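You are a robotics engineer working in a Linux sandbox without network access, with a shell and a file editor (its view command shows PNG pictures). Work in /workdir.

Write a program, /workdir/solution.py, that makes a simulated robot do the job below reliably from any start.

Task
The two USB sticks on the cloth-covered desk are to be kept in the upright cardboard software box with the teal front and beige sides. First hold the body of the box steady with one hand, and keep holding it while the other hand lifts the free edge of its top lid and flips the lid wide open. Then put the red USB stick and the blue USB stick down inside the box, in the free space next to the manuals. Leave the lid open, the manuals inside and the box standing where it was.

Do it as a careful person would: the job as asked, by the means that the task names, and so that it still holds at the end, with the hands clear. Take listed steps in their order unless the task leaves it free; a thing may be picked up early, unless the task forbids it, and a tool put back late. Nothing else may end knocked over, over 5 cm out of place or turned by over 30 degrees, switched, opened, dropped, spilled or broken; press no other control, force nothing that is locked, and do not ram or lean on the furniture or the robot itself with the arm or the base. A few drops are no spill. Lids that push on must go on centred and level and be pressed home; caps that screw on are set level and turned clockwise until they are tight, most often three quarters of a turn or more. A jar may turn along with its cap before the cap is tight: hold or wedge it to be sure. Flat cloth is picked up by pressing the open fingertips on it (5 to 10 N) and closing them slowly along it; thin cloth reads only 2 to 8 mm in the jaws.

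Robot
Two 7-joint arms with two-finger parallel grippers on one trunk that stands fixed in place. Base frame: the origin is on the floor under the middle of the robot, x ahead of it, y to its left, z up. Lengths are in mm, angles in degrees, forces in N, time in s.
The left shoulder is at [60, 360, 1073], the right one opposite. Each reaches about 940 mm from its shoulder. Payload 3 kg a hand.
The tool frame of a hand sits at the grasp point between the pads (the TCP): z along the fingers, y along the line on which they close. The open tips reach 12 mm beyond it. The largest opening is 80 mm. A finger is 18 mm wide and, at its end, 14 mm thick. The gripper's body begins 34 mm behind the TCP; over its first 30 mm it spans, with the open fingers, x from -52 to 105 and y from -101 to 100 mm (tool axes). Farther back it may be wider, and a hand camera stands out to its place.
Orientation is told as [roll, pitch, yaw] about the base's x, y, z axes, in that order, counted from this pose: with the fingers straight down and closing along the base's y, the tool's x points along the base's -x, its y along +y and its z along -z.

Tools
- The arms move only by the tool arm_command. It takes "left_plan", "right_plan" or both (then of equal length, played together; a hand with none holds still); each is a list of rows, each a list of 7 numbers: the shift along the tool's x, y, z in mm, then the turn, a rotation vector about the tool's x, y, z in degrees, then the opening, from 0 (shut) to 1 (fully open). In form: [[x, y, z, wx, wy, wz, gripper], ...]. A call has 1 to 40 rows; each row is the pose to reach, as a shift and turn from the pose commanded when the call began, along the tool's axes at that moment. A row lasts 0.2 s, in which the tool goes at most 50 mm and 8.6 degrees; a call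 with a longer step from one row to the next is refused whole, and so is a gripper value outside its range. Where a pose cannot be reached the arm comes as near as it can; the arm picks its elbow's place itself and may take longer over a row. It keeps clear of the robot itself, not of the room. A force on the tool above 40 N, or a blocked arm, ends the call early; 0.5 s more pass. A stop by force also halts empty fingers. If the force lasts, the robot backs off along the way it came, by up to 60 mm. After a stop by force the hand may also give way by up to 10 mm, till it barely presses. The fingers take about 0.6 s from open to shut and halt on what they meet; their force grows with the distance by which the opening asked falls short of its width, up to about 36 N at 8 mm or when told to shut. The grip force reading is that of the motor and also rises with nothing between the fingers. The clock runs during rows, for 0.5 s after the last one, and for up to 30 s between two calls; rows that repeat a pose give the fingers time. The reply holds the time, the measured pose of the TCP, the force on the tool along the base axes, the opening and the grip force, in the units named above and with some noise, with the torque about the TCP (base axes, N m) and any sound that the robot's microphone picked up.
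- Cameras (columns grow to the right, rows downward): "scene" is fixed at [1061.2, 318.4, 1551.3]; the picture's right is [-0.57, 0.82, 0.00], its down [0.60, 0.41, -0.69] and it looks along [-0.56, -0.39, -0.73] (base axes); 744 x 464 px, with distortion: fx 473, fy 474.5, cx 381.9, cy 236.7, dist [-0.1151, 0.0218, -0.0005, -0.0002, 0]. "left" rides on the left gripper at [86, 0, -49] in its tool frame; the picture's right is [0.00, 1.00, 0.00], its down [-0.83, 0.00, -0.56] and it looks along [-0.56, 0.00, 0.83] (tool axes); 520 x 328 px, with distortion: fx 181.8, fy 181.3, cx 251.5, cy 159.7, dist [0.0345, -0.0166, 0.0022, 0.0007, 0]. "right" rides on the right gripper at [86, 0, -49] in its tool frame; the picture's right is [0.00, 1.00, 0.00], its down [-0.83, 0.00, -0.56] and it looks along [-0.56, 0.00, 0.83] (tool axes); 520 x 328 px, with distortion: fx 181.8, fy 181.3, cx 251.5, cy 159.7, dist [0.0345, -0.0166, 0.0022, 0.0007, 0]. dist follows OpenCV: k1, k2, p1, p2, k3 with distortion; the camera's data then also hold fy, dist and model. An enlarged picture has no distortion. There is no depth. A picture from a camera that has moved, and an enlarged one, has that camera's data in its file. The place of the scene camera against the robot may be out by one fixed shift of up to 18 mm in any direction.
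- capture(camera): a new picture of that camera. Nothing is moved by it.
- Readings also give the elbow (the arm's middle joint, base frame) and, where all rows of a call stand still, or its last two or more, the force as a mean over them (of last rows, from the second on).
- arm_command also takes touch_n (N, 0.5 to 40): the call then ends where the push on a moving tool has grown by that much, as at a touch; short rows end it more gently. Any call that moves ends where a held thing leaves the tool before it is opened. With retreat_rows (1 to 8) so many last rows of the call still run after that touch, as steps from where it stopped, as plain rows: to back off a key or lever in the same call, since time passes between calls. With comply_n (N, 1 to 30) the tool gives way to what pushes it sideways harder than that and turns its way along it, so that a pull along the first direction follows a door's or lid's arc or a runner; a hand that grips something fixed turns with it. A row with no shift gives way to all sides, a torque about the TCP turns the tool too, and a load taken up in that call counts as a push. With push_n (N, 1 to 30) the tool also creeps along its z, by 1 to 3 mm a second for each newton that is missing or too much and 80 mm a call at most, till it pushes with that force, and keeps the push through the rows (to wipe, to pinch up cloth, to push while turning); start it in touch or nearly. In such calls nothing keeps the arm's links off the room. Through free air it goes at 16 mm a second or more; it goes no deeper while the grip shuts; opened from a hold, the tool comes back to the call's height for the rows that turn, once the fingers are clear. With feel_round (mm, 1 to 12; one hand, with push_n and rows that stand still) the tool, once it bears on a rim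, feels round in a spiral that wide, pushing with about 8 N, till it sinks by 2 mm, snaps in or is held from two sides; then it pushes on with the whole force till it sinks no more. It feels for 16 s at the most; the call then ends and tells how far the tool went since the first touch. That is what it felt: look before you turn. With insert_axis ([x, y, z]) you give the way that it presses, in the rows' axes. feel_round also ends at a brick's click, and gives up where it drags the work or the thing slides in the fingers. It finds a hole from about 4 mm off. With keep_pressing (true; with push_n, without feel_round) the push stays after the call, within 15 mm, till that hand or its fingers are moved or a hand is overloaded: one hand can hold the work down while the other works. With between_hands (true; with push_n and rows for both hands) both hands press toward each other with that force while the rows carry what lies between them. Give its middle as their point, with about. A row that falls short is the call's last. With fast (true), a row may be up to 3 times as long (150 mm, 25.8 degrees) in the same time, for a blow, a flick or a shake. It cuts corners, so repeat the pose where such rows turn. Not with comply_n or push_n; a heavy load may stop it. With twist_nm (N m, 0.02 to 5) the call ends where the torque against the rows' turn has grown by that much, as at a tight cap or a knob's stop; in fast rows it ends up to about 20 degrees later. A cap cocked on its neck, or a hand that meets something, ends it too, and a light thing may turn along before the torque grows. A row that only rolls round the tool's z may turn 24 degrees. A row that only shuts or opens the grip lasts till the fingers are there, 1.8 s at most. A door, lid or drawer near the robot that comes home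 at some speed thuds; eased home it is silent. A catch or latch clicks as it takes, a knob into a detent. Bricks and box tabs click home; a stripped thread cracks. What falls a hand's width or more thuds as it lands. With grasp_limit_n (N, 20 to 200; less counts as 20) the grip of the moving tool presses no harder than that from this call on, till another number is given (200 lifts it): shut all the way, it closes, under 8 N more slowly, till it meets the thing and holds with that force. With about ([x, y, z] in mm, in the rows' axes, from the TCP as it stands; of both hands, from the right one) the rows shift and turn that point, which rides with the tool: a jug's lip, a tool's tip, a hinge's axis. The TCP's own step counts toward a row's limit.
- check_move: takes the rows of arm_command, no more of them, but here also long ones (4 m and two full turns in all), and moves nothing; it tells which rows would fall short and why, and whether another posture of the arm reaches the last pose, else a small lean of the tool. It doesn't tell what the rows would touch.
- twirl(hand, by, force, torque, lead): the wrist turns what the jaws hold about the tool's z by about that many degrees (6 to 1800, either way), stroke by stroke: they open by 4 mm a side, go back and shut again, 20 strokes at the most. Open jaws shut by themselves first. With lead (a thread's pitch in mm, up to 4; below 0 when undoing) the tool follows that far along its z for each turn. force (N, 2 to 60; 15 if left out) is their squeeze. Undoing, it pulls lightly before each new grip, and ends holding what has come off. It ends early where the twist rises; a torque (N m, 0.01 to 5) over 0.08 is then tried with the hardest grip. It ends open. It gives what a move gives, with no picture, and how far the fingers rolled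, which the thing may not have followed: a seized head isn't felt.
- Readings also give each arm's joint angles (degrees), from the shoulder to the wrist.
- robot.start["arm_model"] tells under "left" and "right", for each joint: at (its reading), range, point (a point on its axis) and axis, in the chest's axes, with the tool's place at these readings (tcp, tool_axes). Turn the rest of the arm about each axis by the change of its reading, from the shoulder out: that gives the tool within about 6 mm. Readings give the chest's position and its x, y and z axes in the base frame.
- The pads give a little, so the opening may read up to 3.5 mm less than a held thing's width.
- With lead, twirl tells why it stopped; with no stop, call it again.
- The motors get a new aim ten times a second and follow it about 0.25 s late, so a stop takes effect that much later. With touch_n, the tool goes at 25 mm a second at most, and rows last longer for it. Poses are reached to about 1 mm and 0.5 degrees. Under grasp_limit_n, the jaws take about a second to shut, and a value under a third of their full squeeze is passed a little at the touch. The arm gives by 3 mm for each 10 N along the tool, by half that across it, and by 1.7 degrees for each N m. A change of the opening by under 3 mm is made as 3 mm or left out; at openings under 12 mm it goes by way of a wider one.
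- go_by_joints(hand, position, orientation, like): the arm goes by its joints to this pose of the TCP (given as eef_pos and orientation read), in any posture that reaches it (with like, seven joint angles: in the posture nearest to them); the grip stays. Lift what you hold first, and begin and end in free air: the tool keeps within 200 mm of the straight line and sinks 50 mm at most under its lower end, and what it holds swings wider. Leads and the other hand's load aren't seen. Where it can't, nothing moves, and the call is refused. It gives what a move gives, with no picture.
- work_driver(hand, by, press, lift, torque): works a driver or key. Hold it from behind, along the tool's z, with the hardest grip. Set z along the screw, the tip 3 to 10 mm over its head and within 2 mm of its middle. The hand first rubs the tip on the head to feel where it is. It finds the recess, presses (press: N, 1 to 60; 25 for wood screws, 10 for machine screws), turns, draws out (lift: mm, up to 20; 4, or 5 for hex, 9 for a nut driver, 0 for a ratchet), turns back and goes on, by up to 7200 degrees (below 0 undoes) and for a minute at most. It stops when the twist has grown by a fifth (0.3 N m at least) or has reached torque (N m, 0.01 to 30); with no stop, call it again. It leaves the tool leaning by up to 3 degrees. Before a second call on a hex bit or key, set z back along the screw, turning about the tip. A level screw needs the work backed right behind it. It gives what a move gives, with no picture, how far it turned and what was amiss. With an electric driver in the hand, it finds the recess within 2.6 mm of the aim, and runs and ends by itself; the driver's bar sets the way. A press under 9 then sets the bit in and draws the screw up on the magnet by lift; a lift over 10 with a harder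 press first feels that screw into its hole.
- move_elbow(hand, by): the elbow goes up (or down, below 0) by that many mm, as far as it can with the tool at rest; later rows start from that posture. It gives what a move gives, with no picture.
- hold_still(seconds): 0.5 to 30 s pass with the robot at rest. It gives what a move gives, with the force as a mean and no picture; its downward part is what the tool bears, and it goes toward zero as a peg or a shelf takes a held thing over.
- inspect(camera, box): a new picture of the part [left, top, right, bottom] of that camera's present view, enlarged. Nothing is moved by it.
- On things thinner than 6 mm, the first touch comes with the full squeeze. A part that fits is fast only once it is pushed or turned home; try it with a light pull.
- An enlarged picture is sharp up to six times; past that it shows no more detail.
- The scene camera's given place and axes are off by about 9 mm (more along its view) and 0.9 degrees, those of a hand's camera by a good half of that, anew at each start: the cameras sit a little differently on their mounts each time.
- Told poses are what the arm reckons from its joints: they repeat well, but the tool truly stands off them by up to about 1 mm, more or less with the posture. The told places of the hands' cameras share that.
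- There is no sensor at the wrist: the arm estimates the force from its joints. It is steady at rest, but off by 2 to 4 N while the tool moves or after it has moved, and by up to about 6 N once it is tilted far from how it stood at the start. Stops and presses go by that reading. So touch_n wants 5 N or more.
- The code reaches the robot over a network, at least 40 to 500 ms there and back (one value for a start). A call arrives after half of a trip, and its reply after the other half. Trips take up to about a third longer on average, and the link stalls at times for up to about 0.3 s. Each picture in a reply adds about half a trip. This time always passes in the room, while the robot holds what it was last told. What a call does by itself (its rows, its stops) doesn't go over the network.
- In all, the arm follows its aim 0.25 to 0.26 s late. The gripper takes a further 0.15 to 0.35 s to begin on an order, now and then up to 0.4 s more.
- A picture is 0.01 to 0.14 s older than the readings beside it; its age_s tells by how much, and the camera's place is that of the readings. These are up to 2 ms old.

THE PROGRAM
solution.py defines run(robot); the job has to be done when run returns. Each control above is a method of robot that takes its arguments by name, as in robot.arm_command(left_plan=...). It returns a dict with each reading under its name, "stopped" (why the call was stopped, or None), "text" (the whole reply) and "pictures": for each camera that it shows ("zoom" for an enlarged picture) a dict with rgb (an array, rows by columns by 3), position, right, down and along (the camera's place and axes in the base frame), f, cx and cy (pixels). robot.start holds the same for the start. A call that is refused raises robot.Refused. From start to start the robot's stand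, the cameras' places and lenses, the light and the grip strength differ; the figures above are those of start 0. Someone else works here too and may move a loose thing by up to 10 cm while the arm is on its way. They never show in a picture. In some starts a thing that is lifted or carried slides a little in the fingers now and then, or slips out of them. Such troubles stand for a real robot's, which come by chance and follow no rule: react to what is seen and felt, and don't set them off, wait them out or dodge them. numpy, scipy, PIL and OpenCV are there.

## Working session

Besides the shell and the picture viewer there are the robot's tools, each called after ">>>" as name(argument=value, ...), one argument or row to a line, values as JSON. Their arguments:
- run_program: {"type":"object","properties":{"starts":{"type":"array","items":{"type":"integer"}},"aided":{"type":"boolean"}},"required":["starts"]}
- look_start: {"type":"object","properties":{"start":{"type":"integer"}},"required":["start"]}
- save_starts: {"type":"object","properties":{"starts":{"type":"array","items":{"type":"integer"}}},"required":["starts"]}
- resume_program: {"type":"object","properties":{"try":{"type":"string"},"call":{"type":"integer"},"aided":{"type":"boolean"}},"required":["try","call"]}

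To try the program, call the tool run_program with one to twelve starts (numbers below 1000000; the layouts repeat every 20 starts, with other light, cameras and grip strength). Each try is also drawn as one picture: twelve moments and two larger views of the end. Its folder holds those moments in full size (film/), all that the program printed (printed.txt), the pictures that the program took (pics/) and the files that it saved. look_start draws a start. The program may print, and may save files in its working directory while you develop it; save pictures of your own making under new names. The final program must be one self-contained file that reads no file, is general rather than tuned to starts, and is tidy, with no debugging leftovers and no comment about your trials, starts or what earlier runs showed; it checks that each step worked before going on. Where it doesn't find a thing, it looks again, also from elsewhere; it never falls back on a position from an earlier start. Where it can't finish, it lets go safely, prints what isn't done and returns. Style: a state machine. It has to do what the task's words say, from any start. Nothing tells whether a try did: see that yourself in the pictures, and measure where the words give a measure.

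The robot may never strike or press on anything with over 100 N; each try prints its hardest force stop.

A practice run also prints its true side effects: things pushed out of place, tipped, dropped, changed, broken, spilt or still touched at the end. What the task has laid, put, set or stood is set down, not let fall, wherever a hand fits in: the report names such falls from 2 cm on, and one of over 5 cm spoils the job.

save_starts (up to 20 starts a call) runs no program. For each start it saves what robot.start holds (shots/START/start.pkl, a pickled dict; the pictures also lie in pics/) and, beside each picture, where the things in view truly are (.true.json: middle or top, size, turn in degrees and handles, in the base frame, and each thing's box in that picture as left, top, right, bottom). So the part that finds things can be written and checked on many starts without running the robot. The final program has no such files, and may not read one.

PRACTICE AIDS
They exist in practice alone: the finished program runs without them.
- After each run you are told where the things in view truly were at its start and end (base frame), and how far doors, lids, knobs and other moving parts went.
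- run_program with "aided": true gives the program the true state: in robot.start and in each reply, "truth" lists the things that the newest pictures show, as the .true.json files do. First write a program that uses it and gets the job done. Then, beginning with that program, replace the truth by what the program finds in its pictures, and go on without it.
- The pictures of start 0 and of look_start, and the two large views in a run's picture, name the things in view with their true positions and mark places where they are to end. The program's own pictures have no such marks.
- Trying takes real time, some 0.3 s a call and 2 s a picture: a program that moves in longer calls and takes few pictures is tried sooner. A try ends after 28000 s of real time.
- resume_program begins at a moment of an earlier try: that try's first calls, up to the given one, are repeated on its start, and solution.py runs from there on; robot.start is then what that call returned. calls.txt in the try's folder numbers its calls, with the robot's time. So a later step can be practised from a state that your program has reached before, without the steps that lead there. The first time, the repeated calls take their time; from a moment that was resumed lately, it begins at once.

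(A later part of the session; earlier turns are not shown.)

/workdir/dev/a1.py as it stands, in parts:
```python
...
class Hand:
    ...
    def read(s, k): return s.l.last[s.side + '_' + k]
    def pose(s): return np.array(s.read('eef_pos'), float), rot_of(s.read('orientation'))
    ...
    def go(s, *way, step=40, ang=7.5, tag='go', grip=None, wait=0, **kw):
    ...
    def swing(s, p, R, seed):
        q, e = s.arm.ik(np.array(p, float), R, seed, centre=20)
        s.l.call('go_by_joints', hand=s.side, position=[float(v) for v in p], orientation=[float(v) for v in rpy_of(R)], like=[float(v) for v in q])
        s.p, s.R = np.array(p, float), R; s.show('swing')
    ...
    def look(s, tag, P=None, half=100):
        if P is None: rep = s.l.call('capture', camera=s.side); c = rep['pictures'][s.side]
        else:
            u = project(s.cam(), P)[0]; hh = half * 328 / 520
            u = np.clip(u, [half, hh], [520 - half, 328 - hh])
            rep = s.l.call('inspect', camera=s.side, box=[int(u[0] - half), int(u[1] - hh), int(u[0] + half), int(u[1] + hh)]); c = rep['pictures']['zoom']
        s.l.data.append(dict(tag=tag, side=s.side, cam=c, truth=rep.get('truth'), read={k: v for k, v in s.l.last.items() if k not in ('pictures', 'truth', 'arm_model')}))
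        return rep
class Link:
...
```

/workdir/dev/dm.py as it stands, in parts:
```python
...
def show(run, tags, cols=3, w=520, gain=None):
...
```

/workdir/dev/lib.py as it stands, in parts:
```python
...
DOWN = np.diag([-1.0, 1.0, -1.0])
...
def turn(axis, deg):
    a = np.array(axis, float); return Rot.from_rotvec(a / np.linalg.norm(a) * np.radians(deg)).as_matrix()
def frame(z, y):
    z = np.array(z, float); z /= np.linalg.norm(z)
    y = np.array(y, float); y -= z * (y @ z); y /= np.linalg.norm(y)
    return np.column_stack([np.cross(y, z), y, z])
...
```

```bash
cd /workdir; cat dev/a1.py; cat dev/dm.py dev/mont.py dev/pr.sh dev/k1.py
```

```text
import pickle
UP = np.array([0, 0, 1.0])
class Hand:
    def __init__(s, link, side):
        s.l, s.side = link, side; s.arm = Arm(link.r.start, side); s.grip = 1.0; s.sync()
        c = link.r.start['pictures'][side]
        s.mount = s.R.T @ (c['position'] - s.p); s.cax = s.R.T @ np.column_stack([c['right'], c['down'], c['along']]); s.lens = c
    def read(s, k): return s.l.last[s.side + '_' + k]
    def pose(s): return np.array(s.read('eef_pos'), float), rot_of(s.read('orientation'))
    def sync(s): s.p, s.R = s.pose()
    def show(s, tag):
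        r = s.l.last; h = s.side
        print(tag, 't=%.1f' % r['time_s'], h, np.array(r[h + '_eef_pos']), 'err', s.pose()[0] - s.p, r[h + '_orientation'], 'F', r[h + '_contact_force'], 'open', r[h + '_opening'], r[h + '_gripper_force'], 'q', r[h + '_joint angles'], ('STOP ' + r['stopped']) if r['stopped'] else '', r.get('heard', ''))
    def go(s, *way, step=40, ang=7.5, tag='go', grip=None, wait=0, **kw):
        if grip is not None: s.grip = grip
        p, R = s.p, s.R; rows = []
        for q, Q in way:
            q = np.array(q, float); Q = R if Q is None else Q
            rv = Rot.from_matrix(R.T @ Q).as_rotvec()
            n = int(max(1, np.ceil(np.linalg.norm(q - p) / step), np.ceil(np.degrees(np.linalg.norm(rv)) / ang)))
            for i in range(1, n + 1):
                Ri = R @ Rot.from_rotvec(rv * i / n).as_matrix()
                rows.append([float(v) for v in (*(s.R.T @ (p + (q - p) * i / n - s.p)), *np.degrees(Rot.from_matrix(s.R.T @ Ri).as_rotvec()), s.grip)])
            p, R = q, Q
        rows += rows[-1:] * wait
        rep = s.l.call('arm_command', **{s.side + '_plan': rows}, **kw)
        s.p, s.R = p, R
        s.show(tag)
        if rep['stopped'] or np.linalg.norm(s.pose()[0] - p) > 5: s.sync()
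        return rep
    def swing(s, p, R, seed):
        q, e = s.arm.ik(np.array(p, float), R, seed, centre=20)
        s.l.call('go_by_joints', hand=s.side, position=[float(v) for v in p], orientation=[float(v) for v in rpy_of(R)], like=[float(v) for v in q])
        s.p, s.R = np.array(p, float), R; s.show('swing')
    def cam(s):
        p, R = s.pose(); A = R @ s.cax
        return dict(s.lens, position=p + R @ s.mount, right=A[:, 0], down=A[:, 1], along=A[:, 2])
    def look(s, tag, P=None, half=100):
        if P is None: rep = s.l.call('capture', camera=s.side); c = rep['pictures'][s.side]
        else:
            u = project(s.cam(), P)[0]; hh = half * 328 / 520
            u = np.clip(u, [half, hh], [520 - half, 328 - hh])
            rep = s.l.call('inspect', camera=s.side, box=[int(u[0] - half), int(u[1] - hh), int(u[0] + half), int(u[1] + hh)]); c = rep['pictures']['zoom']
        s.l.data.append(dict(tag=tag, side=s.side, cam=c, truth=rep.get('truth'), read={k: v for k, v in s.l.last.items() if k not in ('pictures', 'truth', 'arm_model')}))
        return rep
class Link:
    def __init__(s, robot): s.r = robot; s.last = robot.start; s.data = []; s.known = {}; s.see(robot.start)
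    def call(s, name, **kw):
        rep = getattr(s.r, name)(**kw)
        if 'left_eef_pos' in rep: s.last = rep
        s.see(rep); return rep
    def see(s, rep):
        st = truth(rep, 'usb stick')
        for t in rep.get('truth', []):
            n = t['name']
            if n == 'usb stick':
                if 'red' not in s.known or 'blue' not in s.known: n = 'red' if t['centre'][0] == max(u['centre'][0] for u in st) else 'blue'
                else:
                    d = lambda u, k: np.linalg.norm(np.subtract(u['centre'], s.known[k]['centre']))
                    if len(st) == 2:
                        first = d(st[0], 'red') + d(st[1], 'blue') < d(st[0], 'blue') + d(st[1], 'red')
                        n = 'red' if (t is st[0]) == first else 'blue'
                    else: n = s.cur if d(t, 'red' if s.cur == 'blue' else 'blue') > 3 else ('red' if s.cur == 'blue' else 'blue')
            elif n == 'manual': n = 'manual%d' % t['size'][1]
            if n in s.known and (np.abs(np.subtract(t['centre'], s.known[n]['centre'])).max() > 2.5):
                print('      CHANGE', n, s.known[n]['centre'], '->', {k: t.get(k) for k in ('centre', 'yaw', 'tilt', 'now') if k in t})
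            s.known[n] = t
    cur = 'red'
def run(robot):
    l = Link(robot)
    try: job(l)
    finally: pickle.dump(dict(start=robot.start, data=l.data), open('data.pkl', 'wb'))
def job(l):
    L, Rr = Hand(l, 'left'), Hand(l, 'right')
    box = lambda: np.array(l.known['software box']['centre']) + [0, 0, 69]
    L.look('fingers', L.p + L.R @ [0, 0, -5], 125); Rr.look('fingers', Rr.p + Rr.R @ [0, 0, -5], 125)
    F = DOWN @ turn([0, 0, 1], 180)
    top = box()
    Rr.swing(top + [0, -10, 150], F, [5, 18, 6, 92, -2, 70, -168])
    Rr.look('box_top_full'); top = box(); Rr.look('box_top', top - [0, 0, 20], 110)
    H = turn([0, 1, 0], -90) @ F
    hold = lambda: box() + [-69.5 + 20, 0, -75]
    L.swing(hold() + [-110, 40, 130], H, [72, 66, -27, 69, -95, 53, -39])
    L.look('box_side_full'); L.look('box_side', box() - [40, 0, 50], 130)
    L.go((hold() + [-70, 0, 10], H)); L.look('box_near')
    L.go((hold(), H), step=15, touch_n=8)
    L.go((L.p, H), grip=0.0, wait=7, grasp_limit_n=20, tag='grip')
    L.look('held'); Rr.look('box_held', box() - [0, 0, 20], 110)
    top = box(); hinge = top + [-5, -29, 0]
    R = turn([1, 0, 0], 5) @ F
    def at(phi, r, z): return hinge + r * np.array([0, np.cos(np.radians(phi)), np.sin(np.radians(phi))]) - R @ [0, -40, z]
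    Rr.go((at(0, 64, 4) + [0, 0, 30], R)); Rr.go((at(0, 64, 4), R), step=10); Rr.look('edge')
    Rr.go((at(0, 54, 4), R), step=1, touch_n=5, tag='touch'); L.show('   ')
    r = Rr.p[1] - at(0, 0, 4)[1]; print('radius', r)
    Rr.go(*[(at(p, r, 4), R) for p in (3, 6, 10, 15, 20, 25, 30, 35, 40)], step=2); L.show('   ')
    Rr.look('lid40'); L.look('lid40')
    Rr.go(*[(at(p, 48, 12), R) for p in range(50, 165, 8)], step=8)
    Rr.go((Rr.p + [0, 0, 50], R), (top + [-20, -18, 130], F))
    Rr.look('open_full'); Rr.look('open', top + [0, -28, 0], 120)
    L.go((L.p, H), grip=1.0, wait=4)
    L.go((L.p + [-80, 0, 0], H), (L.p + [-100, 100, 130], H))
    Rr.look('open_free', top + [0, -28, 0], 120)
    for name, t, dx in (('red', 32, 20), ('blue', 22, -25)):
        l.cur = name
        Rr.go((top + [-60, -250, 200], F))
        for attempt in range(3):
            def grasp():
                k = l.known[name]; a = np.radians(k['yaw'] + 90); d = np.array([np.cos(a), np.sin(a), 0]); d *= np.sign(d[0])
                G = turn([0, 0, 1], np.degrees(np.arctan2(d[1], d[0]))) @ turn([1, 0, 0], -6 if name == 'red' else 0) @ turn([0, 1, 0], -t) @ F
                return np.array(k['centre']) - 18 * d + [0, 0, 11], G
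            g, G = grasp()
            L.swing(g + [-70, 20, 160], G, [20, 65, 5, 66, -48, 26, -119])
            L.look(name + '_far'); g, G = grasp()
            L.go((g + [-25, 0, 60], G), grip=0.6); L.look(name + '_near', g + [18, 0, -8], 110); g, G = grasp()
            L.go((g + [0, 0, 20], G)); L.look(name + '_low', g + [18, 0, -8], 110); g, G = grasp()
            L.go((g + [0, 0, -4], G), touch_n=6, step=10)
            L.go((L.p + [0, 0, 1.5], G)); L.go((L.p, G), grip=0.0, wait=6, grasp_limit_n=200, tag='grip')
            inhand = lambda: L.p + L.R @ [15, 0, 15]
            def rel(tag):
                L.look(name + tag, inhand(), 110); p, R = L.pose(); k = l.known[name]
                print('      in hand', R.T @ (np.array(k['centre']) - p), k['yaw'], k['tilt'])
            rel('_grip')
            L.go((L.p + [-50, 0, 90], G), step=25); rel('_lift')
            if L.read('opening') < 8: L.go((L.p, G), grip=1.0, wait=3); continue
            D = frame([0, -np.cos(np.radians(t)), -np.sin(np.radians(t))], [1, 0, 0])
            top = box(); aim = top + [dx, -17 + 10, 0]
            L.go((top + [dx, 170, 40], G)); rel('_carry')
            if L.read('opening') < 8: L.go((L.p, G), grip=1.0, wait=3); continue
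            L.swing(top + [dx, 100, 90], D, [28, 69, 28, 49, 66, 37, -105]); rel('_turned')
            if L.read('opening') < 8: L.go((L.p, D), grip=1.0, wait=3); continue
            L.go((aim + [0, 0, 75], D)); rel('_over')
            if L.read('opening') < 8: L.go((L.p, D), grip=1.0, wait=3); continue
            aim[1] += top[1] - 17 - l.known[name]['centre'][1]
            L.go((aim + [0, 0, 60], D)); L.go((aim + [0, 0, 18], D), step=10, touch_n=6); rel('_in')
            L.go((L.p, D), grip=0.5, wait=6, tag='release')
            L.go((L.p + [0, 30, 50], D), (top + [0, 260, 120], D))
            break
        Rr.go((top + [-60, -17, 130], F)); Rr.look(name + '_check', top + [0, -17, -110], 44); Rr.look(name + '_check_full')
import sys, pickle, cv2, numpy as np
sys.path.insert(0,'/workdir/dev')
from mont import mont
def show(run, tags, cols=3, w=520, gain=None):
    ims=[]
    for r in run if isinstance(run,list) else [run]:
        D=pickle.load(open(f'/workdir/runs/{r}/data.pkl','rb'))['data']
        for i,d in enumerate(D):
            if tags is None or d['tag'] in tags or i in tags:
                im=d['cam']['rgb'][:,:,::-1].copy()
                if gain: im=np.clip(im*float(gain),0,255).astype(np.uint8)
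                cv2.putText(im,f"{r} {i} {d['tag']} {d['side'][0]}",(5,16),0,0.5,(0,255,255),1); ims.append(im)
    mont(ims,'/workdir/dev/m.png',cols,w)
import sys, cv2, numpy as np
def mont(files, out, cols=2, w=744):
    ims = []
    for f in files:
        im = cv2.imread(f) if isinstance(f, str) else f
        im = cv2.resize(im, (w, int(round(im.shape[0] * w / im.shape[1]))), interpolation=cv2.INTER_CUBIC if w > im.shape[1] else cv2.INTER_AREA)
        if isinstance(f, str): cv2.putText(im, '/'.join(f.split('/')[-3::2]), (5, 16), 0, 0.5, (0, 255, 255), 1)
        ims.append(im)
    h = max(i.shape[0] for i in ims)
    ims = [np.pad(i, ((0, h - i.shape[0]), (0, 0), (0, 0))) for i in ims]
    while len(ims) % cols: ims.append(ims[0] * 0)
    cv2.imwrite(out, np.vstack([np.hstack(ims[i:i + cols]) for i in range(0, len(ims), cols)]))
if __name__ == '__main__':
    mont(sys.argv[3:], 'dev/m.png', int(sys.argv[1]), int(sys.argv[2]))
#!/bin/bash
sed -E -e "s/ q \[[^]]*\]//" -e "s/^\[\{'name': 'software box lid'.*'now': ([-0-9.]*).*'centre': (\[[^]]*\]).*'yaw': ([-0-9.]*).*/      LID \1 box \2 \3/" $1/printed.txt | cut -c1-${2:-200}
exec(open('dev/lib.py').read())
import pickle
st=pickle.load(open('shots/0/start.pkl','rb'))
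A={h:Arm(st,h) for h in ('left','right')}
print(A['right'].fk(np.array([5.4, 15.0, 6.2, 99.4, -1.7, 66.0, 12.1]))[:2], A['left'].fk(np.array([19.1, 45.2, 20.0, 74.1, 21.9, 45.4, -72.1]))[0])
rng=np.random.default_rng(0)
def sols(h,p,R,n=40):
    a=A[h]; out=[]
    for i in range(n):
        q,e=a.ik(np.array(p,float),R,rng.uniform(a.lo,a.hi)*0.8 if i else a.q0,n=160,centre=20)
        if e<1 and all(np.abs(q-o).max()>25 for o in out): out.append(q)
    out.sort(key=lambda q:-a.margin(q))
    return out
if __name__=='__main__':
  for h in ('right','left'):
    for c in ([700,-239],[650,-289]):
        for th in (20,):
            R=turn([0,1,0],-(90-th))@DOWN
            print(h,c,th)
            for q in sols(h,[c[0]-69.5+10,c[1],880],R)[:6]:
                P=A[h].fk(q)[2]; print('   ',q,'m %.0f'%A[h].margin(q),'elbow',P[3],'wrist',P[5])
```

View /workdir/start0/pics/000_scene.png

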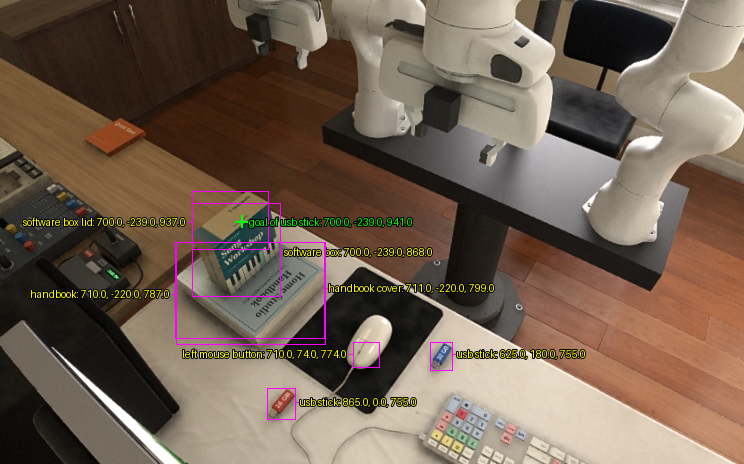

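```bash
cd /workdir; python3 -c "
import sys; sys.path.insert(0,'dev')
from dm import show
show('008_start3',None,5,400)
"; cat shots/0/pics/*left.true.json | head -c 3000; ls shots/0 shots/0/pics
```

```text
{"time_s": 0.0, "things": [{"name": "software box", "centre": [700.0, -239.0, 868.0], "size": [139.0, 58.0, 137.0], "yaw": 180.0, "tilt": 0, "foot_top_z": [800.0, 937.0], "box": [24, 90, 128, 171]}, {"name": "software box lid", "centre": [700.0, -239.0, 937.0], "handles": [[700.0, -210.0, 937.0]], "moves": "turns", "axis": [1.0, 0.0, 0.0], "pivot": [700.0, -268.0, 937.0], "now": -0.0, "shut_open": [0.0, 170.0], "box": [22, 110, 92, 172]}, {"name": "usb stick", "centre": [865.0, 0.0, 755.0], "size": [19.0, 10.0, 54.0], "yaw": -90.0, "tilt": 90, "foot_top_z": [750.0, 760.0], "box": [206, 153, 214, 167]}, {"name": "usb stick", "centre": [625.0, 180.0, 755.0], "size": [19.0, 10.0, 54.0], "yaw": -90.0, "tilt": 90, "foot_top_z": [750.0, 760.0], "box": [263, 73, 272, 96]}, {"name": "handbook cover", "centre": [711.0, -220.0, 799.0], "handles": [[808.0, -221.0, 799.0]], "moves": "turns", "axis": [-0.01, -1.0, 0.0], "pivot": [615.0, -219.0, 799.0], "now": -0.0, "shut_open": [0.0, 175.0], "box": [48, 83, 169, 154]}, {"name": "handbook", "centre": [710.0, -220.0, 787.0], "size": [231.0, 194.0, 25.0], "yaw": -91.0, "tilt": 0, "foot_top_z": [775.0, 800.0], "box": [50, 80, 172, 152]}, {"name": "left mouse button", "centre": [710.0, 74.0, 774.0], "handles": [[712.0, 75.0, 778.0]], "moves": "slides", "axis": [0.0, 0.0, -1.0], "now": -0.0, "shut_open": [0.0, 1.0], "box": [221, 111, 232, 126]}]}shots/0:
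pics
start.pkl

shots/0/pics:
000_left.json
000_left.png
000_left.true.json
000_right.json
000_right.png
000_right.true.json
000_scene.json
000_scene.png
000_scene.true.json
```

View /workdir/dev/m.png

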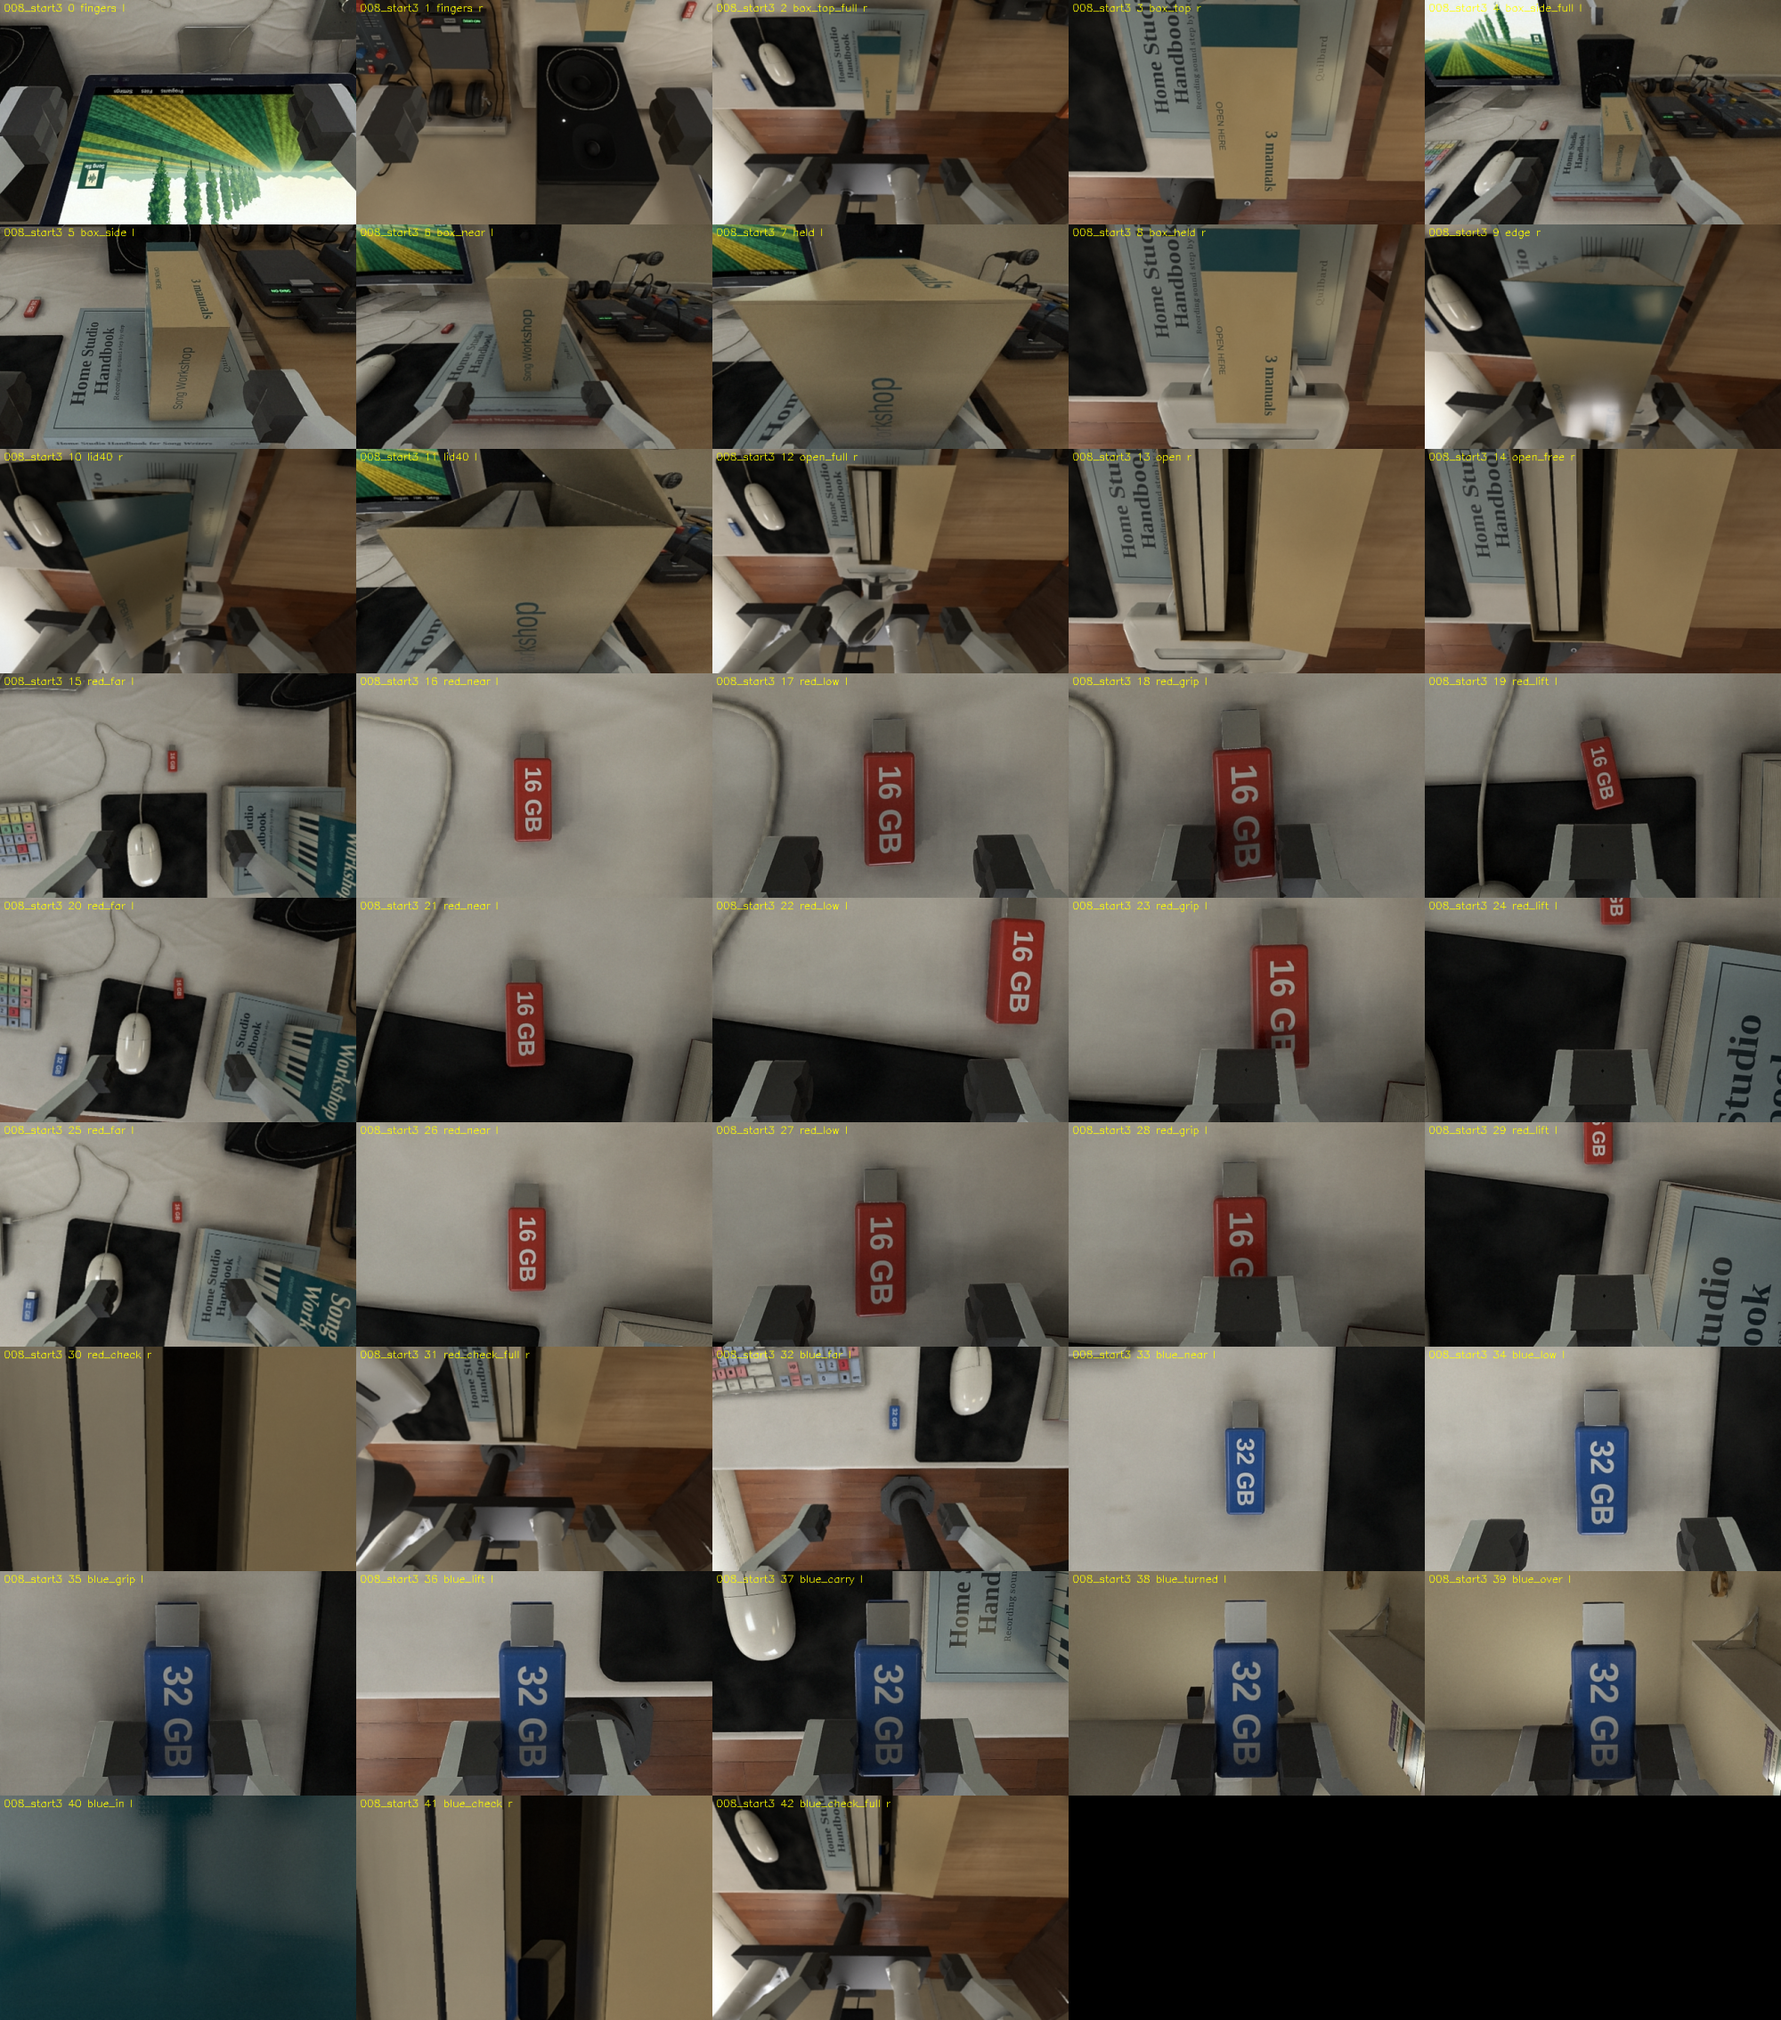

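```bash
cd /workdir; ls runs/008_start3 runs/008_start3/film; bash dev/pr.sh runs/008_start3 230 | sed -n 18,75p
```

```text
runs/008_start3:
calls.txt
data.pkl
film
film.png
pics
printed.txt
solution.py

runs/008_start3/film:
00_0s.png
01_13s.png
02_19s.png
03_33s.png
04_46s.png
05_58s.png
06_64s.png
07_77s.png
08_90s.png
09_101s.png
10_107s.png
11_119s.png
go t=37.6 left [ 550.5 -140.1  993.2] err [ 0.  -1.1  1.2] [-56.0, 89.5, 123.9] F [-1.2, 0.1, -0.1] open 79.9 0.1  
go t=40.5 right [ 639.6 -487.9 1137.1] err [-0.4  1.1  0.1] [0.0, 0.1, -179.8] F [-0.1, -1.8, -0.2] open 79.9 0.2  
swing t=43.5 left [777.3  19.7 925.9] err [ 0.3 -0.3 -0.1] [7.0, 31.6, -176.5] F [-0.4, -1.1, 0.6] open 79.9 0.1  
go t=45.0 left [821.5   0.3 826. ] err [-0.5  0.3  0. ] [7.3, 31.8, -176.1] F [0.4, -1.2, 0.6] open 52.3 0.0  
go t=46.0 left [846.8  -0.3 786.2] err [-0.2 -0.3  0.2] [7.2, 31.7, -176.2] F [0.7, -1.3, 1.2] open 48.2 0.1  
go t=47.8 left [847.   -0.3 769.3] err [ 0.  -0.3  7.3] [7.1, 31.8, -176.2] F [-0.4, -0.9, 1.7] open 48.2 0.0 STOP stopped in row 3 (left hand): the force on the tool changed by as much as was asked; the commanded pose now lies on
go t=48.6 left [847.1  -0.2 770.5] err [ 0.1  0.1 -0.3] [7.2, 31.8, -176.2] F [0.0, -1.4, 1.0] open 48.2 0.0  
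grip t=51.0 left [847.1  -0.3 770.7] err [ 0.1  0.  -0.1] [7.2, 31.8, -176.1] F [0.1, -1.4, 1.0] open 18.0 34.2  
      in hand [ 6.9 -0.9 22.8] -88.0 90
      CHANGE red [865.0, -1.0, 755.0] -> {'centre': [807.0, -9.0, 757.0], 'yaw': -79.0, 'tilt': 84}
go t=52.7 left [797.    0.7 859.8] err [ 0.  1. -1.] [7.2, 31.8, -176.1] F [-0.7, -0.6, 0.0] open 0.0 25.7 STOP stopped in row 5 (left hand): the held thing left the tool; the commanded pose is now the measured one 
      in hand [-46.3  -1.3  92.8] -79.0 84
go t=54.2 left [796.9   1.  859.8] err [-0.1  0.3  0. ] [7.2, 31.8, -176.1] F [-0.4, 0.5, 0.5] open 79.4 0.1  
swing t=55.6 left [719.4   7.2 928.6] err [ 0.1 -0.4  0.6] [7.0, 32.0, -165.3] F [-1.0, -1.7, 0.4] open 79.4 0.0  
go t=57.0 left [764.2 -12.5 827.7] err [-0.1 -0.1 -0.3] [6.9, 31.7, -165.3] F [-1.4, -0.8, -1.0] open 48.5 0.1  
      CHANGE red [807.0, -9.0, 757.0] -> {'centre': [839.0, -60.0, 755.0], 'yaw': -82.0, 'tilt': 90}
go t=58.1 left [789.  -12.4 789.1] err [-0.3  0.   1.1] [7.0, 31.7, -165.2] F [-2.5, -0.6, 1.0] open 48.5 0.2  
go t=61.0 left [812.2 -49.4 772.8] err [-9.  13.1 10.8] [7.3, 31.9, -167.4] F [-0.8, -2.1, 1.9] open 48.5 0.0 STOP stopped in row 6 (left hand): the force on the tool changed by as much as was asked; the commanded pose now lies on
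go t=61.8 left [812.2 -49.4 774. ] err [ 0.   0.  -0.3] [7.2, 31.9, -168.0] F [-1.5, -1.4, 0.1] open 48.5 0.0  
grip t=64.2 left [812.3 -49.4 774.5] err [0.1 0.  0.2] [7.2, 31.9, -167.9] F [-1.2, -1.8, 2.7] open 0.0 24.9  
      in hand [11.8 11.5 32. ] -81.0 90
go t=65.9 left [762.  -49.6 863.8] err [-0.2 -0.2 -0.5] [7.2, 31.9, -168.0] F [-0.1, -0.3, 1.1] open 0.0 25.4  
      in hand [  6.4   8.9 134.3] -81.0 90
go t=68.2 left [762.2 -49.3 864.2] err [ 0.   0.1 -0.1] [7.2, 31.9, -168.0] F [0.1, -1.0, 0.3] open 79.9 0.2  
swing t=69.2 left [752.5 -41.4 926.6] err [-0.7  0.4  0.6] [7.2, 31.9, -167.5] F [0.1, -1.2, 0.2] open 79.9 0.1  
go t=70.7 left [797.9 -61.6 826. ] err [-0.3  0.2  0. ] [7.2, 31.8, -167.0] F [-1.0, -0.4, -0.9] open 48.0 0.0  
go t=71.9 left [823.  -62.2 785.7] err [-0.2 -0.4 -0.3] [7.1, 31.8, -167.0] F [-0.1, -0.5, 0.5] open 48.0 0.0  
go t=73.4 left [824.  -61.2 779.5] err [ 0.8  0.6 17.5] [7.6, 31.9, -166.5] F [1.7, -0.7, 1.9] open 48.0 0.2 STOP stopped in row 3 (left hand): the force on the tool changed by as much as was asked; the commanded pose now lies on 
go t=74.2 left [823.2 -61.4 781.1] err [-0.8 -0.2  0.1] [6.6, 31.4, -167.6] F [3.0, -0.5, 1.7] open 48.0 0.0  
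grip t=76.8 left [823.2 -61.9 781.2] err [-0.8 -0.7  0.2] [6.2, 31.6, -168.0] F [0.0, -0.6, 1.4] open 0.0 23.4  
      in hand [ 1.6 -2.6 31.7] -81.0 90
go t=78.6 left [773.5 -61.7 870.9] err [-0.5 -0.5 -0.1] [6.3, 31.7, -168.0] F [-0.7, 0.5, 0.1] open 0.0 23.7  
      in hand [ -4.2  -3.3 134. ] -81.0 90
go t=80.9 left [773.7 -61.8 870.9] err [-0.3 -0.6 -0.1] [6.2, 31.6, -168.0] F [-0.6, 0.7, -0.1] open 79.7 0.0  
go t=83.7 right [ 638.9 -257.3 1066.9] err [-1.1 -1.3 -0.1] [0.0, 0.1, -179.8] F [-1.6, 0.2, -0.3] open 79.9 0.1  
go t=86.7 right [ 640.1 -488.8 1137.5] err [0.1 0.2 0.5] [0.0, 0.1, -179.8] F [-1.1, -0.9, -1.3] open 79.9 0.0  
swing t=89.6 left [537.1 200.3 925.6] err [ 0.1  0.3 -0.4] [0.1, 22.1, -179.8] F [0.0, -1.7, -0.9] open 79.7 0.1  
go t=90.9 left [581.9 180.  826.1] err [-0.1  0.   0.1] [0.0, 22.1, -179.8] F [-1.1, 0.1, 1.0] open 47.8 0.1  
go t=92.0 left [606.8 180.1 786. ] err [-0.2  0.1  0. ] [0.1, 22.0, -179.8] F [0.6, -0.8, 0.4] open 47.8 0.1  
go t=93.9 left [606.  180.1 764.9] err [-1.   0.1  2.9] [0.0, 22.0, -179.9] F [-1.1, -1.2, 2.2] open 47.8 0.0 STOP stopped in row 3 (left hand): the force on the tool changed by as much as was asked; the commanded pose now lies on
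go t=94.7 left [606.9 180.1 765.9] err [ 0.9  0.  -0.5] [0.1, 22.1, -179.9] F [-0.6, -0.9, 0.7] open 47.8 0.0  
grip t=97.1 left [606.8 180.  766.2] err [ 0.8 -0.1 -0.2] [0.1, 22.1, -179.8] F [1.0, -1.3, 0.6] open 18.0 33.9  
      in hand [12.6  0.  17.2] -90.0 90
      CHANGE blue [625.0, 180.0, 755.0] -> {'centre': [575.0, 181.0, 845.0], 'yaw': -90.0, 'tilt': 90}
go t=98.8 left [556.8 180.6 856.5] err [0.8 0.5 0.1] [0.1, 22.0, -179.9] F [-0.4, -1.5, -0.3] open 18.0 33.9  
      in hand [12.6 -0.4 17.5] -90.0 90
      CHANGE blue [575.0, 181.0, 845.0] -> {'centre': [694.0, -69.0, 965.0], 'yaw': -90.0, 'tilt': 90}
go t=101.1 left [675.8 -68.8 976.4] err [ 0.8  0.2 -0.6] [0.1, 22.0, -179.8] F [0.7, -0.2, 1.5] open 18.0 34.4  
      in hand [12.6  0.2 17.4] -90.0 90
      CHANGE blue [694.0, -69.0, 965.0] -> {'centre': [675.0, -153.0, 1008.0], 'yaw': 0.0, 'tilt': 5}
swing t=104.5 left [ 675.2 -139.4 1027.3] err [ 0.2 -0.4  0.3] [0.3, -68.1, -90.1] F [0.8, 0.0, -0.5] open 18.0 34.0  
      in hand [12.8 -0.3 19.8] 0.0 5
      CHANGE blue [675.0, -153.0, 1008.0] -> {'centre': [675.0, -258.0, 993.0], 'yaw': 0.0, 'tilt': 5}
go t=106.6 left [ 675.5 -244.7 1012. ] err [0.5 1.3 0. ] [0.2, -68.0, -90.1] F [-1.1, 0.1, 0.5] open 18.0 34.0  
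      in hand [12.6 -0.5 19.4] 0.0 5
      CHANGE blue [675.0, -258.0, 993.0] -> {'centre': [675.0, -257.0, 977.0], 'yaw': 0.0, 'tilt': 5}
go t=108.4 left [ 674.9 -243.7  996.3] err [-0.1  0.3 -0.7] [0.2, -68.0, -90.0] F [-0.2, 1.5, 2.1] open 18.0 33.8  
      CHANGE blue [675.0, -257.0, 977.0] -> {'centre': [675.0, -258.0, 936.0], 'yaw': 0.0, 'tilt': 5}
```

```bash
cd /workdir; python3 - <<'E'
s=open('dev/a1.py').read()
head=s[:s.index('def run(robot)')]
head=head.replace("import pickle\n","import pickle\nLOG=open('log.txt','w')\n_print=print\ndef print(*a): _print(*a,file=LOG,flush=True)\n")
head=head.replace("""                print('      CHANGE', n,""","""                print('      CHANGE', rep.get('time_s'), n,""")
body='''
def run(robot):
    l = Link(robot)
    try: job(l)
    finally: pickle.dump(dict(start=robot.start, data=l.data), open('data.pkl', 'wb'))
def job(l):
    L, Rr = Hand(l, 'left'), Hand(l, 'right')
    box = lambda: np.array(l.known['software box']['centre']) + [0, 0, 69]
    for h in (L, Rr):
        h.look('fingers', h.p + h.R @ [0, 0, -5], 150)
        h.go((h.p, h.R), grip=0.25, wait=5); h.look('fingers20', h.p + h.R @ [0, 0, -5], 70)
        h.go((h.p, h.R), grip=1.0, wait=4)
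    F = DOWN @ turn([0, 0, 1], 180)
    top = box(); RS = [5, 18, 6, 92, -2, 70, -168]
    park = [520, -560, 1200]
    Rr.swing(park, F, RS)
    H = turn([0, 1, 0], -90) @ F
    hold = lambda: box() + [-69.5 + 20, 0, -75]
    L.swing(hold() + [-110, 110, 130], H, [72, 66, -27, 69, -95, 53, -39])
    L.look('box_side_full'); L.look('box_side', box() - [20, 0, 60], 130)
    L.go((hold() + [-80, 0, 20], H)); L.look('box_near')
    top = box(); Rr.go((top + [10, -10, 170], F))
    Rr.look('box_top_full'); top = box(); Rr.look('box_top', top - [0, 0, 0], 125)
    L.go((hold() + [-40, 0, 0], H)); L.look('box_near2')
    L.go((hold(), H), step=15, touch_n=8)
    L.go((L.p, H), grip=0.0, wait=7, grasp_limit_n=20, tag='grip')
    L.look('held'); Rr.look('box_held', box(), 125)
    top = box(); hinge = top + [-5, -29, 0]
    R = turn([1, 0, 0], 5) @ F
    def at(phi, r, z): return hinge + r * np.array([0, np.cos(np.radians(phi)), np.sin(np.radians(phi))]) - R @ [0, -40, z]
    Rr.go((at(0, 64, 4) + [0, 0, 30], R)); Rr.go((at(0, 64, 4), R), step=10)
    Rr.go((at(0, 54, 4), R), step=1, touch_n=5, tag='touch'); L.show('   ')
    r = Rr.p[1] - at(0, 0, 4)[1]; print('radius', r)
    Rr.go(*[(at(p, r, 4), R) for p in (3, 6, 10, 15, 20, 25, 30, 35, 40)], step=2); L.show('   ')
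    L.look('lid40')
    Rr.go(*[(at(p, 48, 12), R) for p in range(50, 165, 8)], step=8)
    Rr.go((Rr.p + [0, 0, 50], R), (top + [10, -18, 170], F))
    Rr.look('open', top + [0, -28, 0], 125); L.look('open_side')
    L.go((L.p, H), grip=1.0, wait=4)
    L.go((L.p + [-80, 0, 0], H), (L.p + [-100, 130, 130], H))
    Rr.look('open_free', top + [0, -28, 0], 125)
    LS = [20, 65, 5, 66, -48, 26, -119]
    for name, dx in (('red', 25), ('blue', -25)):
        l.cur = name
        Rr.go((top + [-60, -280, 200], F))
        for attempt in range(3):
            def grasp():
                k = l.known[name]; a = np.radians(k['yaw'] + 90); d = np.array([np.cos(a), np.sin(a), 0]); d *= np.sign(d[0])
                t = 32 if k['centre'][0] > 780 else 25
                G = turn([0, 0, 1], np.degrees(np.arctan2(d[1], d[0]))) @ turn([0, 1, 0], -t) @ F
                return np.array(k['centre']) - 16 * d + [0, 0, 10], G, t
            g, G, t = grasp(); V = turn([0, 1, 0], -25) @ F
            c = np.array([min(g[0] - 40, 770), g[1], 970])
            L.swing(c, V, LS); L.look(name + '_scan0')
            if attempt == 0:
                for i, o in enumerate(([0, 50, 0], [-50, 0, 0], [0, -50, 0])):
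                    L.go((c + o, V)); L.look(name + '_scan%d' % (i + 1))
            for again in range(3):
                g, G, t = grasp()
                L.go((g + [-25, 0, 70], G), grip=0.5); L.look(name + '_near', g + [18, 0, -8], 130)
                if np.linalg.norm(grasp()[0] - g) > 3: _print(name, 'moved before near', g, grasp()[0]); continue
                L.go((g + [0, 0, 20], G)); L.look(name + '_low', g + [18, 0, -8], 130)
                if np.linalg.norm(grasp()[0] - g) > 3: _print(name, 'moved before low', g, grasp()[0]); continue
                break
            L.go((g + [0, 0, -4], G), touch_n=6, step=10)
            L.go((L.p, G), grip=0.0, wait=6, grasp_limit_n=200, tag='grip')
            inhand = lambda: L.p + L.R @ [15, 0, 15]
            def rel(tag):
                L.look(name + tag, inhand(), 110); p, R = L.pose(); k = l.known[name]
                print('      in hand', R.T @ (np.array(k['centre']) - p), k['yaw'], k['tilt'])
                if L.read('opening') < 8:
                    _print(name, 'lost at', tag, k['centre'], k['yaw'], k['tilt'], 't', l.last['time_s'])
                    L.go((L.p + [0, 0, 40], L.R), grip=1.0, wait=3); L.look(name + '_lost'); return True
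            if rel('_grip'): continue
            L.go((L.p + [-20, 0, 60], G), step=25)
            if rel('_lift'): continue
            D = frame([0, -np.cos(np.radians(t)), -np.sin(np.radians(t))], [1, 0, 0])
            top = box(); aim = top + [dx, -17 + 10, 0]
            L.go((top + [dx + 30, 220, -20], G))
            if rel('_carry'): continue
            L.swing(top + [dx, 170, 70], D, [28, 69, 28, 49, 66, 37, -105])
            if rel('_turned'): continue
            L.go((aim + [0, 0, 70], D))
            if rel('_over'): L.go((top + [0, 260, 120], D)); continue
            aim[1] += top[1] - 17 - l.known[name]['centre'][1]
            L.go((aim + [0, 0, 60], D)); L.go((aim + [0, 0, 14], D), step=10, touch_n=6)
            L.go((L.p, D), grip=0.5, wait=6, tag='release')
            L.go((L.p + [0, 30, 50], D), (top + [0, 260, 120], D))
            break
        Rr.go((top + [-60, -17, 130], F)); Rr.look(name + '_check', top + [0, -17, -110], 60); Rr.look(name + '_check_full')
'''
open('dev/a2.py','w').write(head+body)
E
cat dev/lib.py dev/a2.py > solution.py
```

```text
(no output)
```

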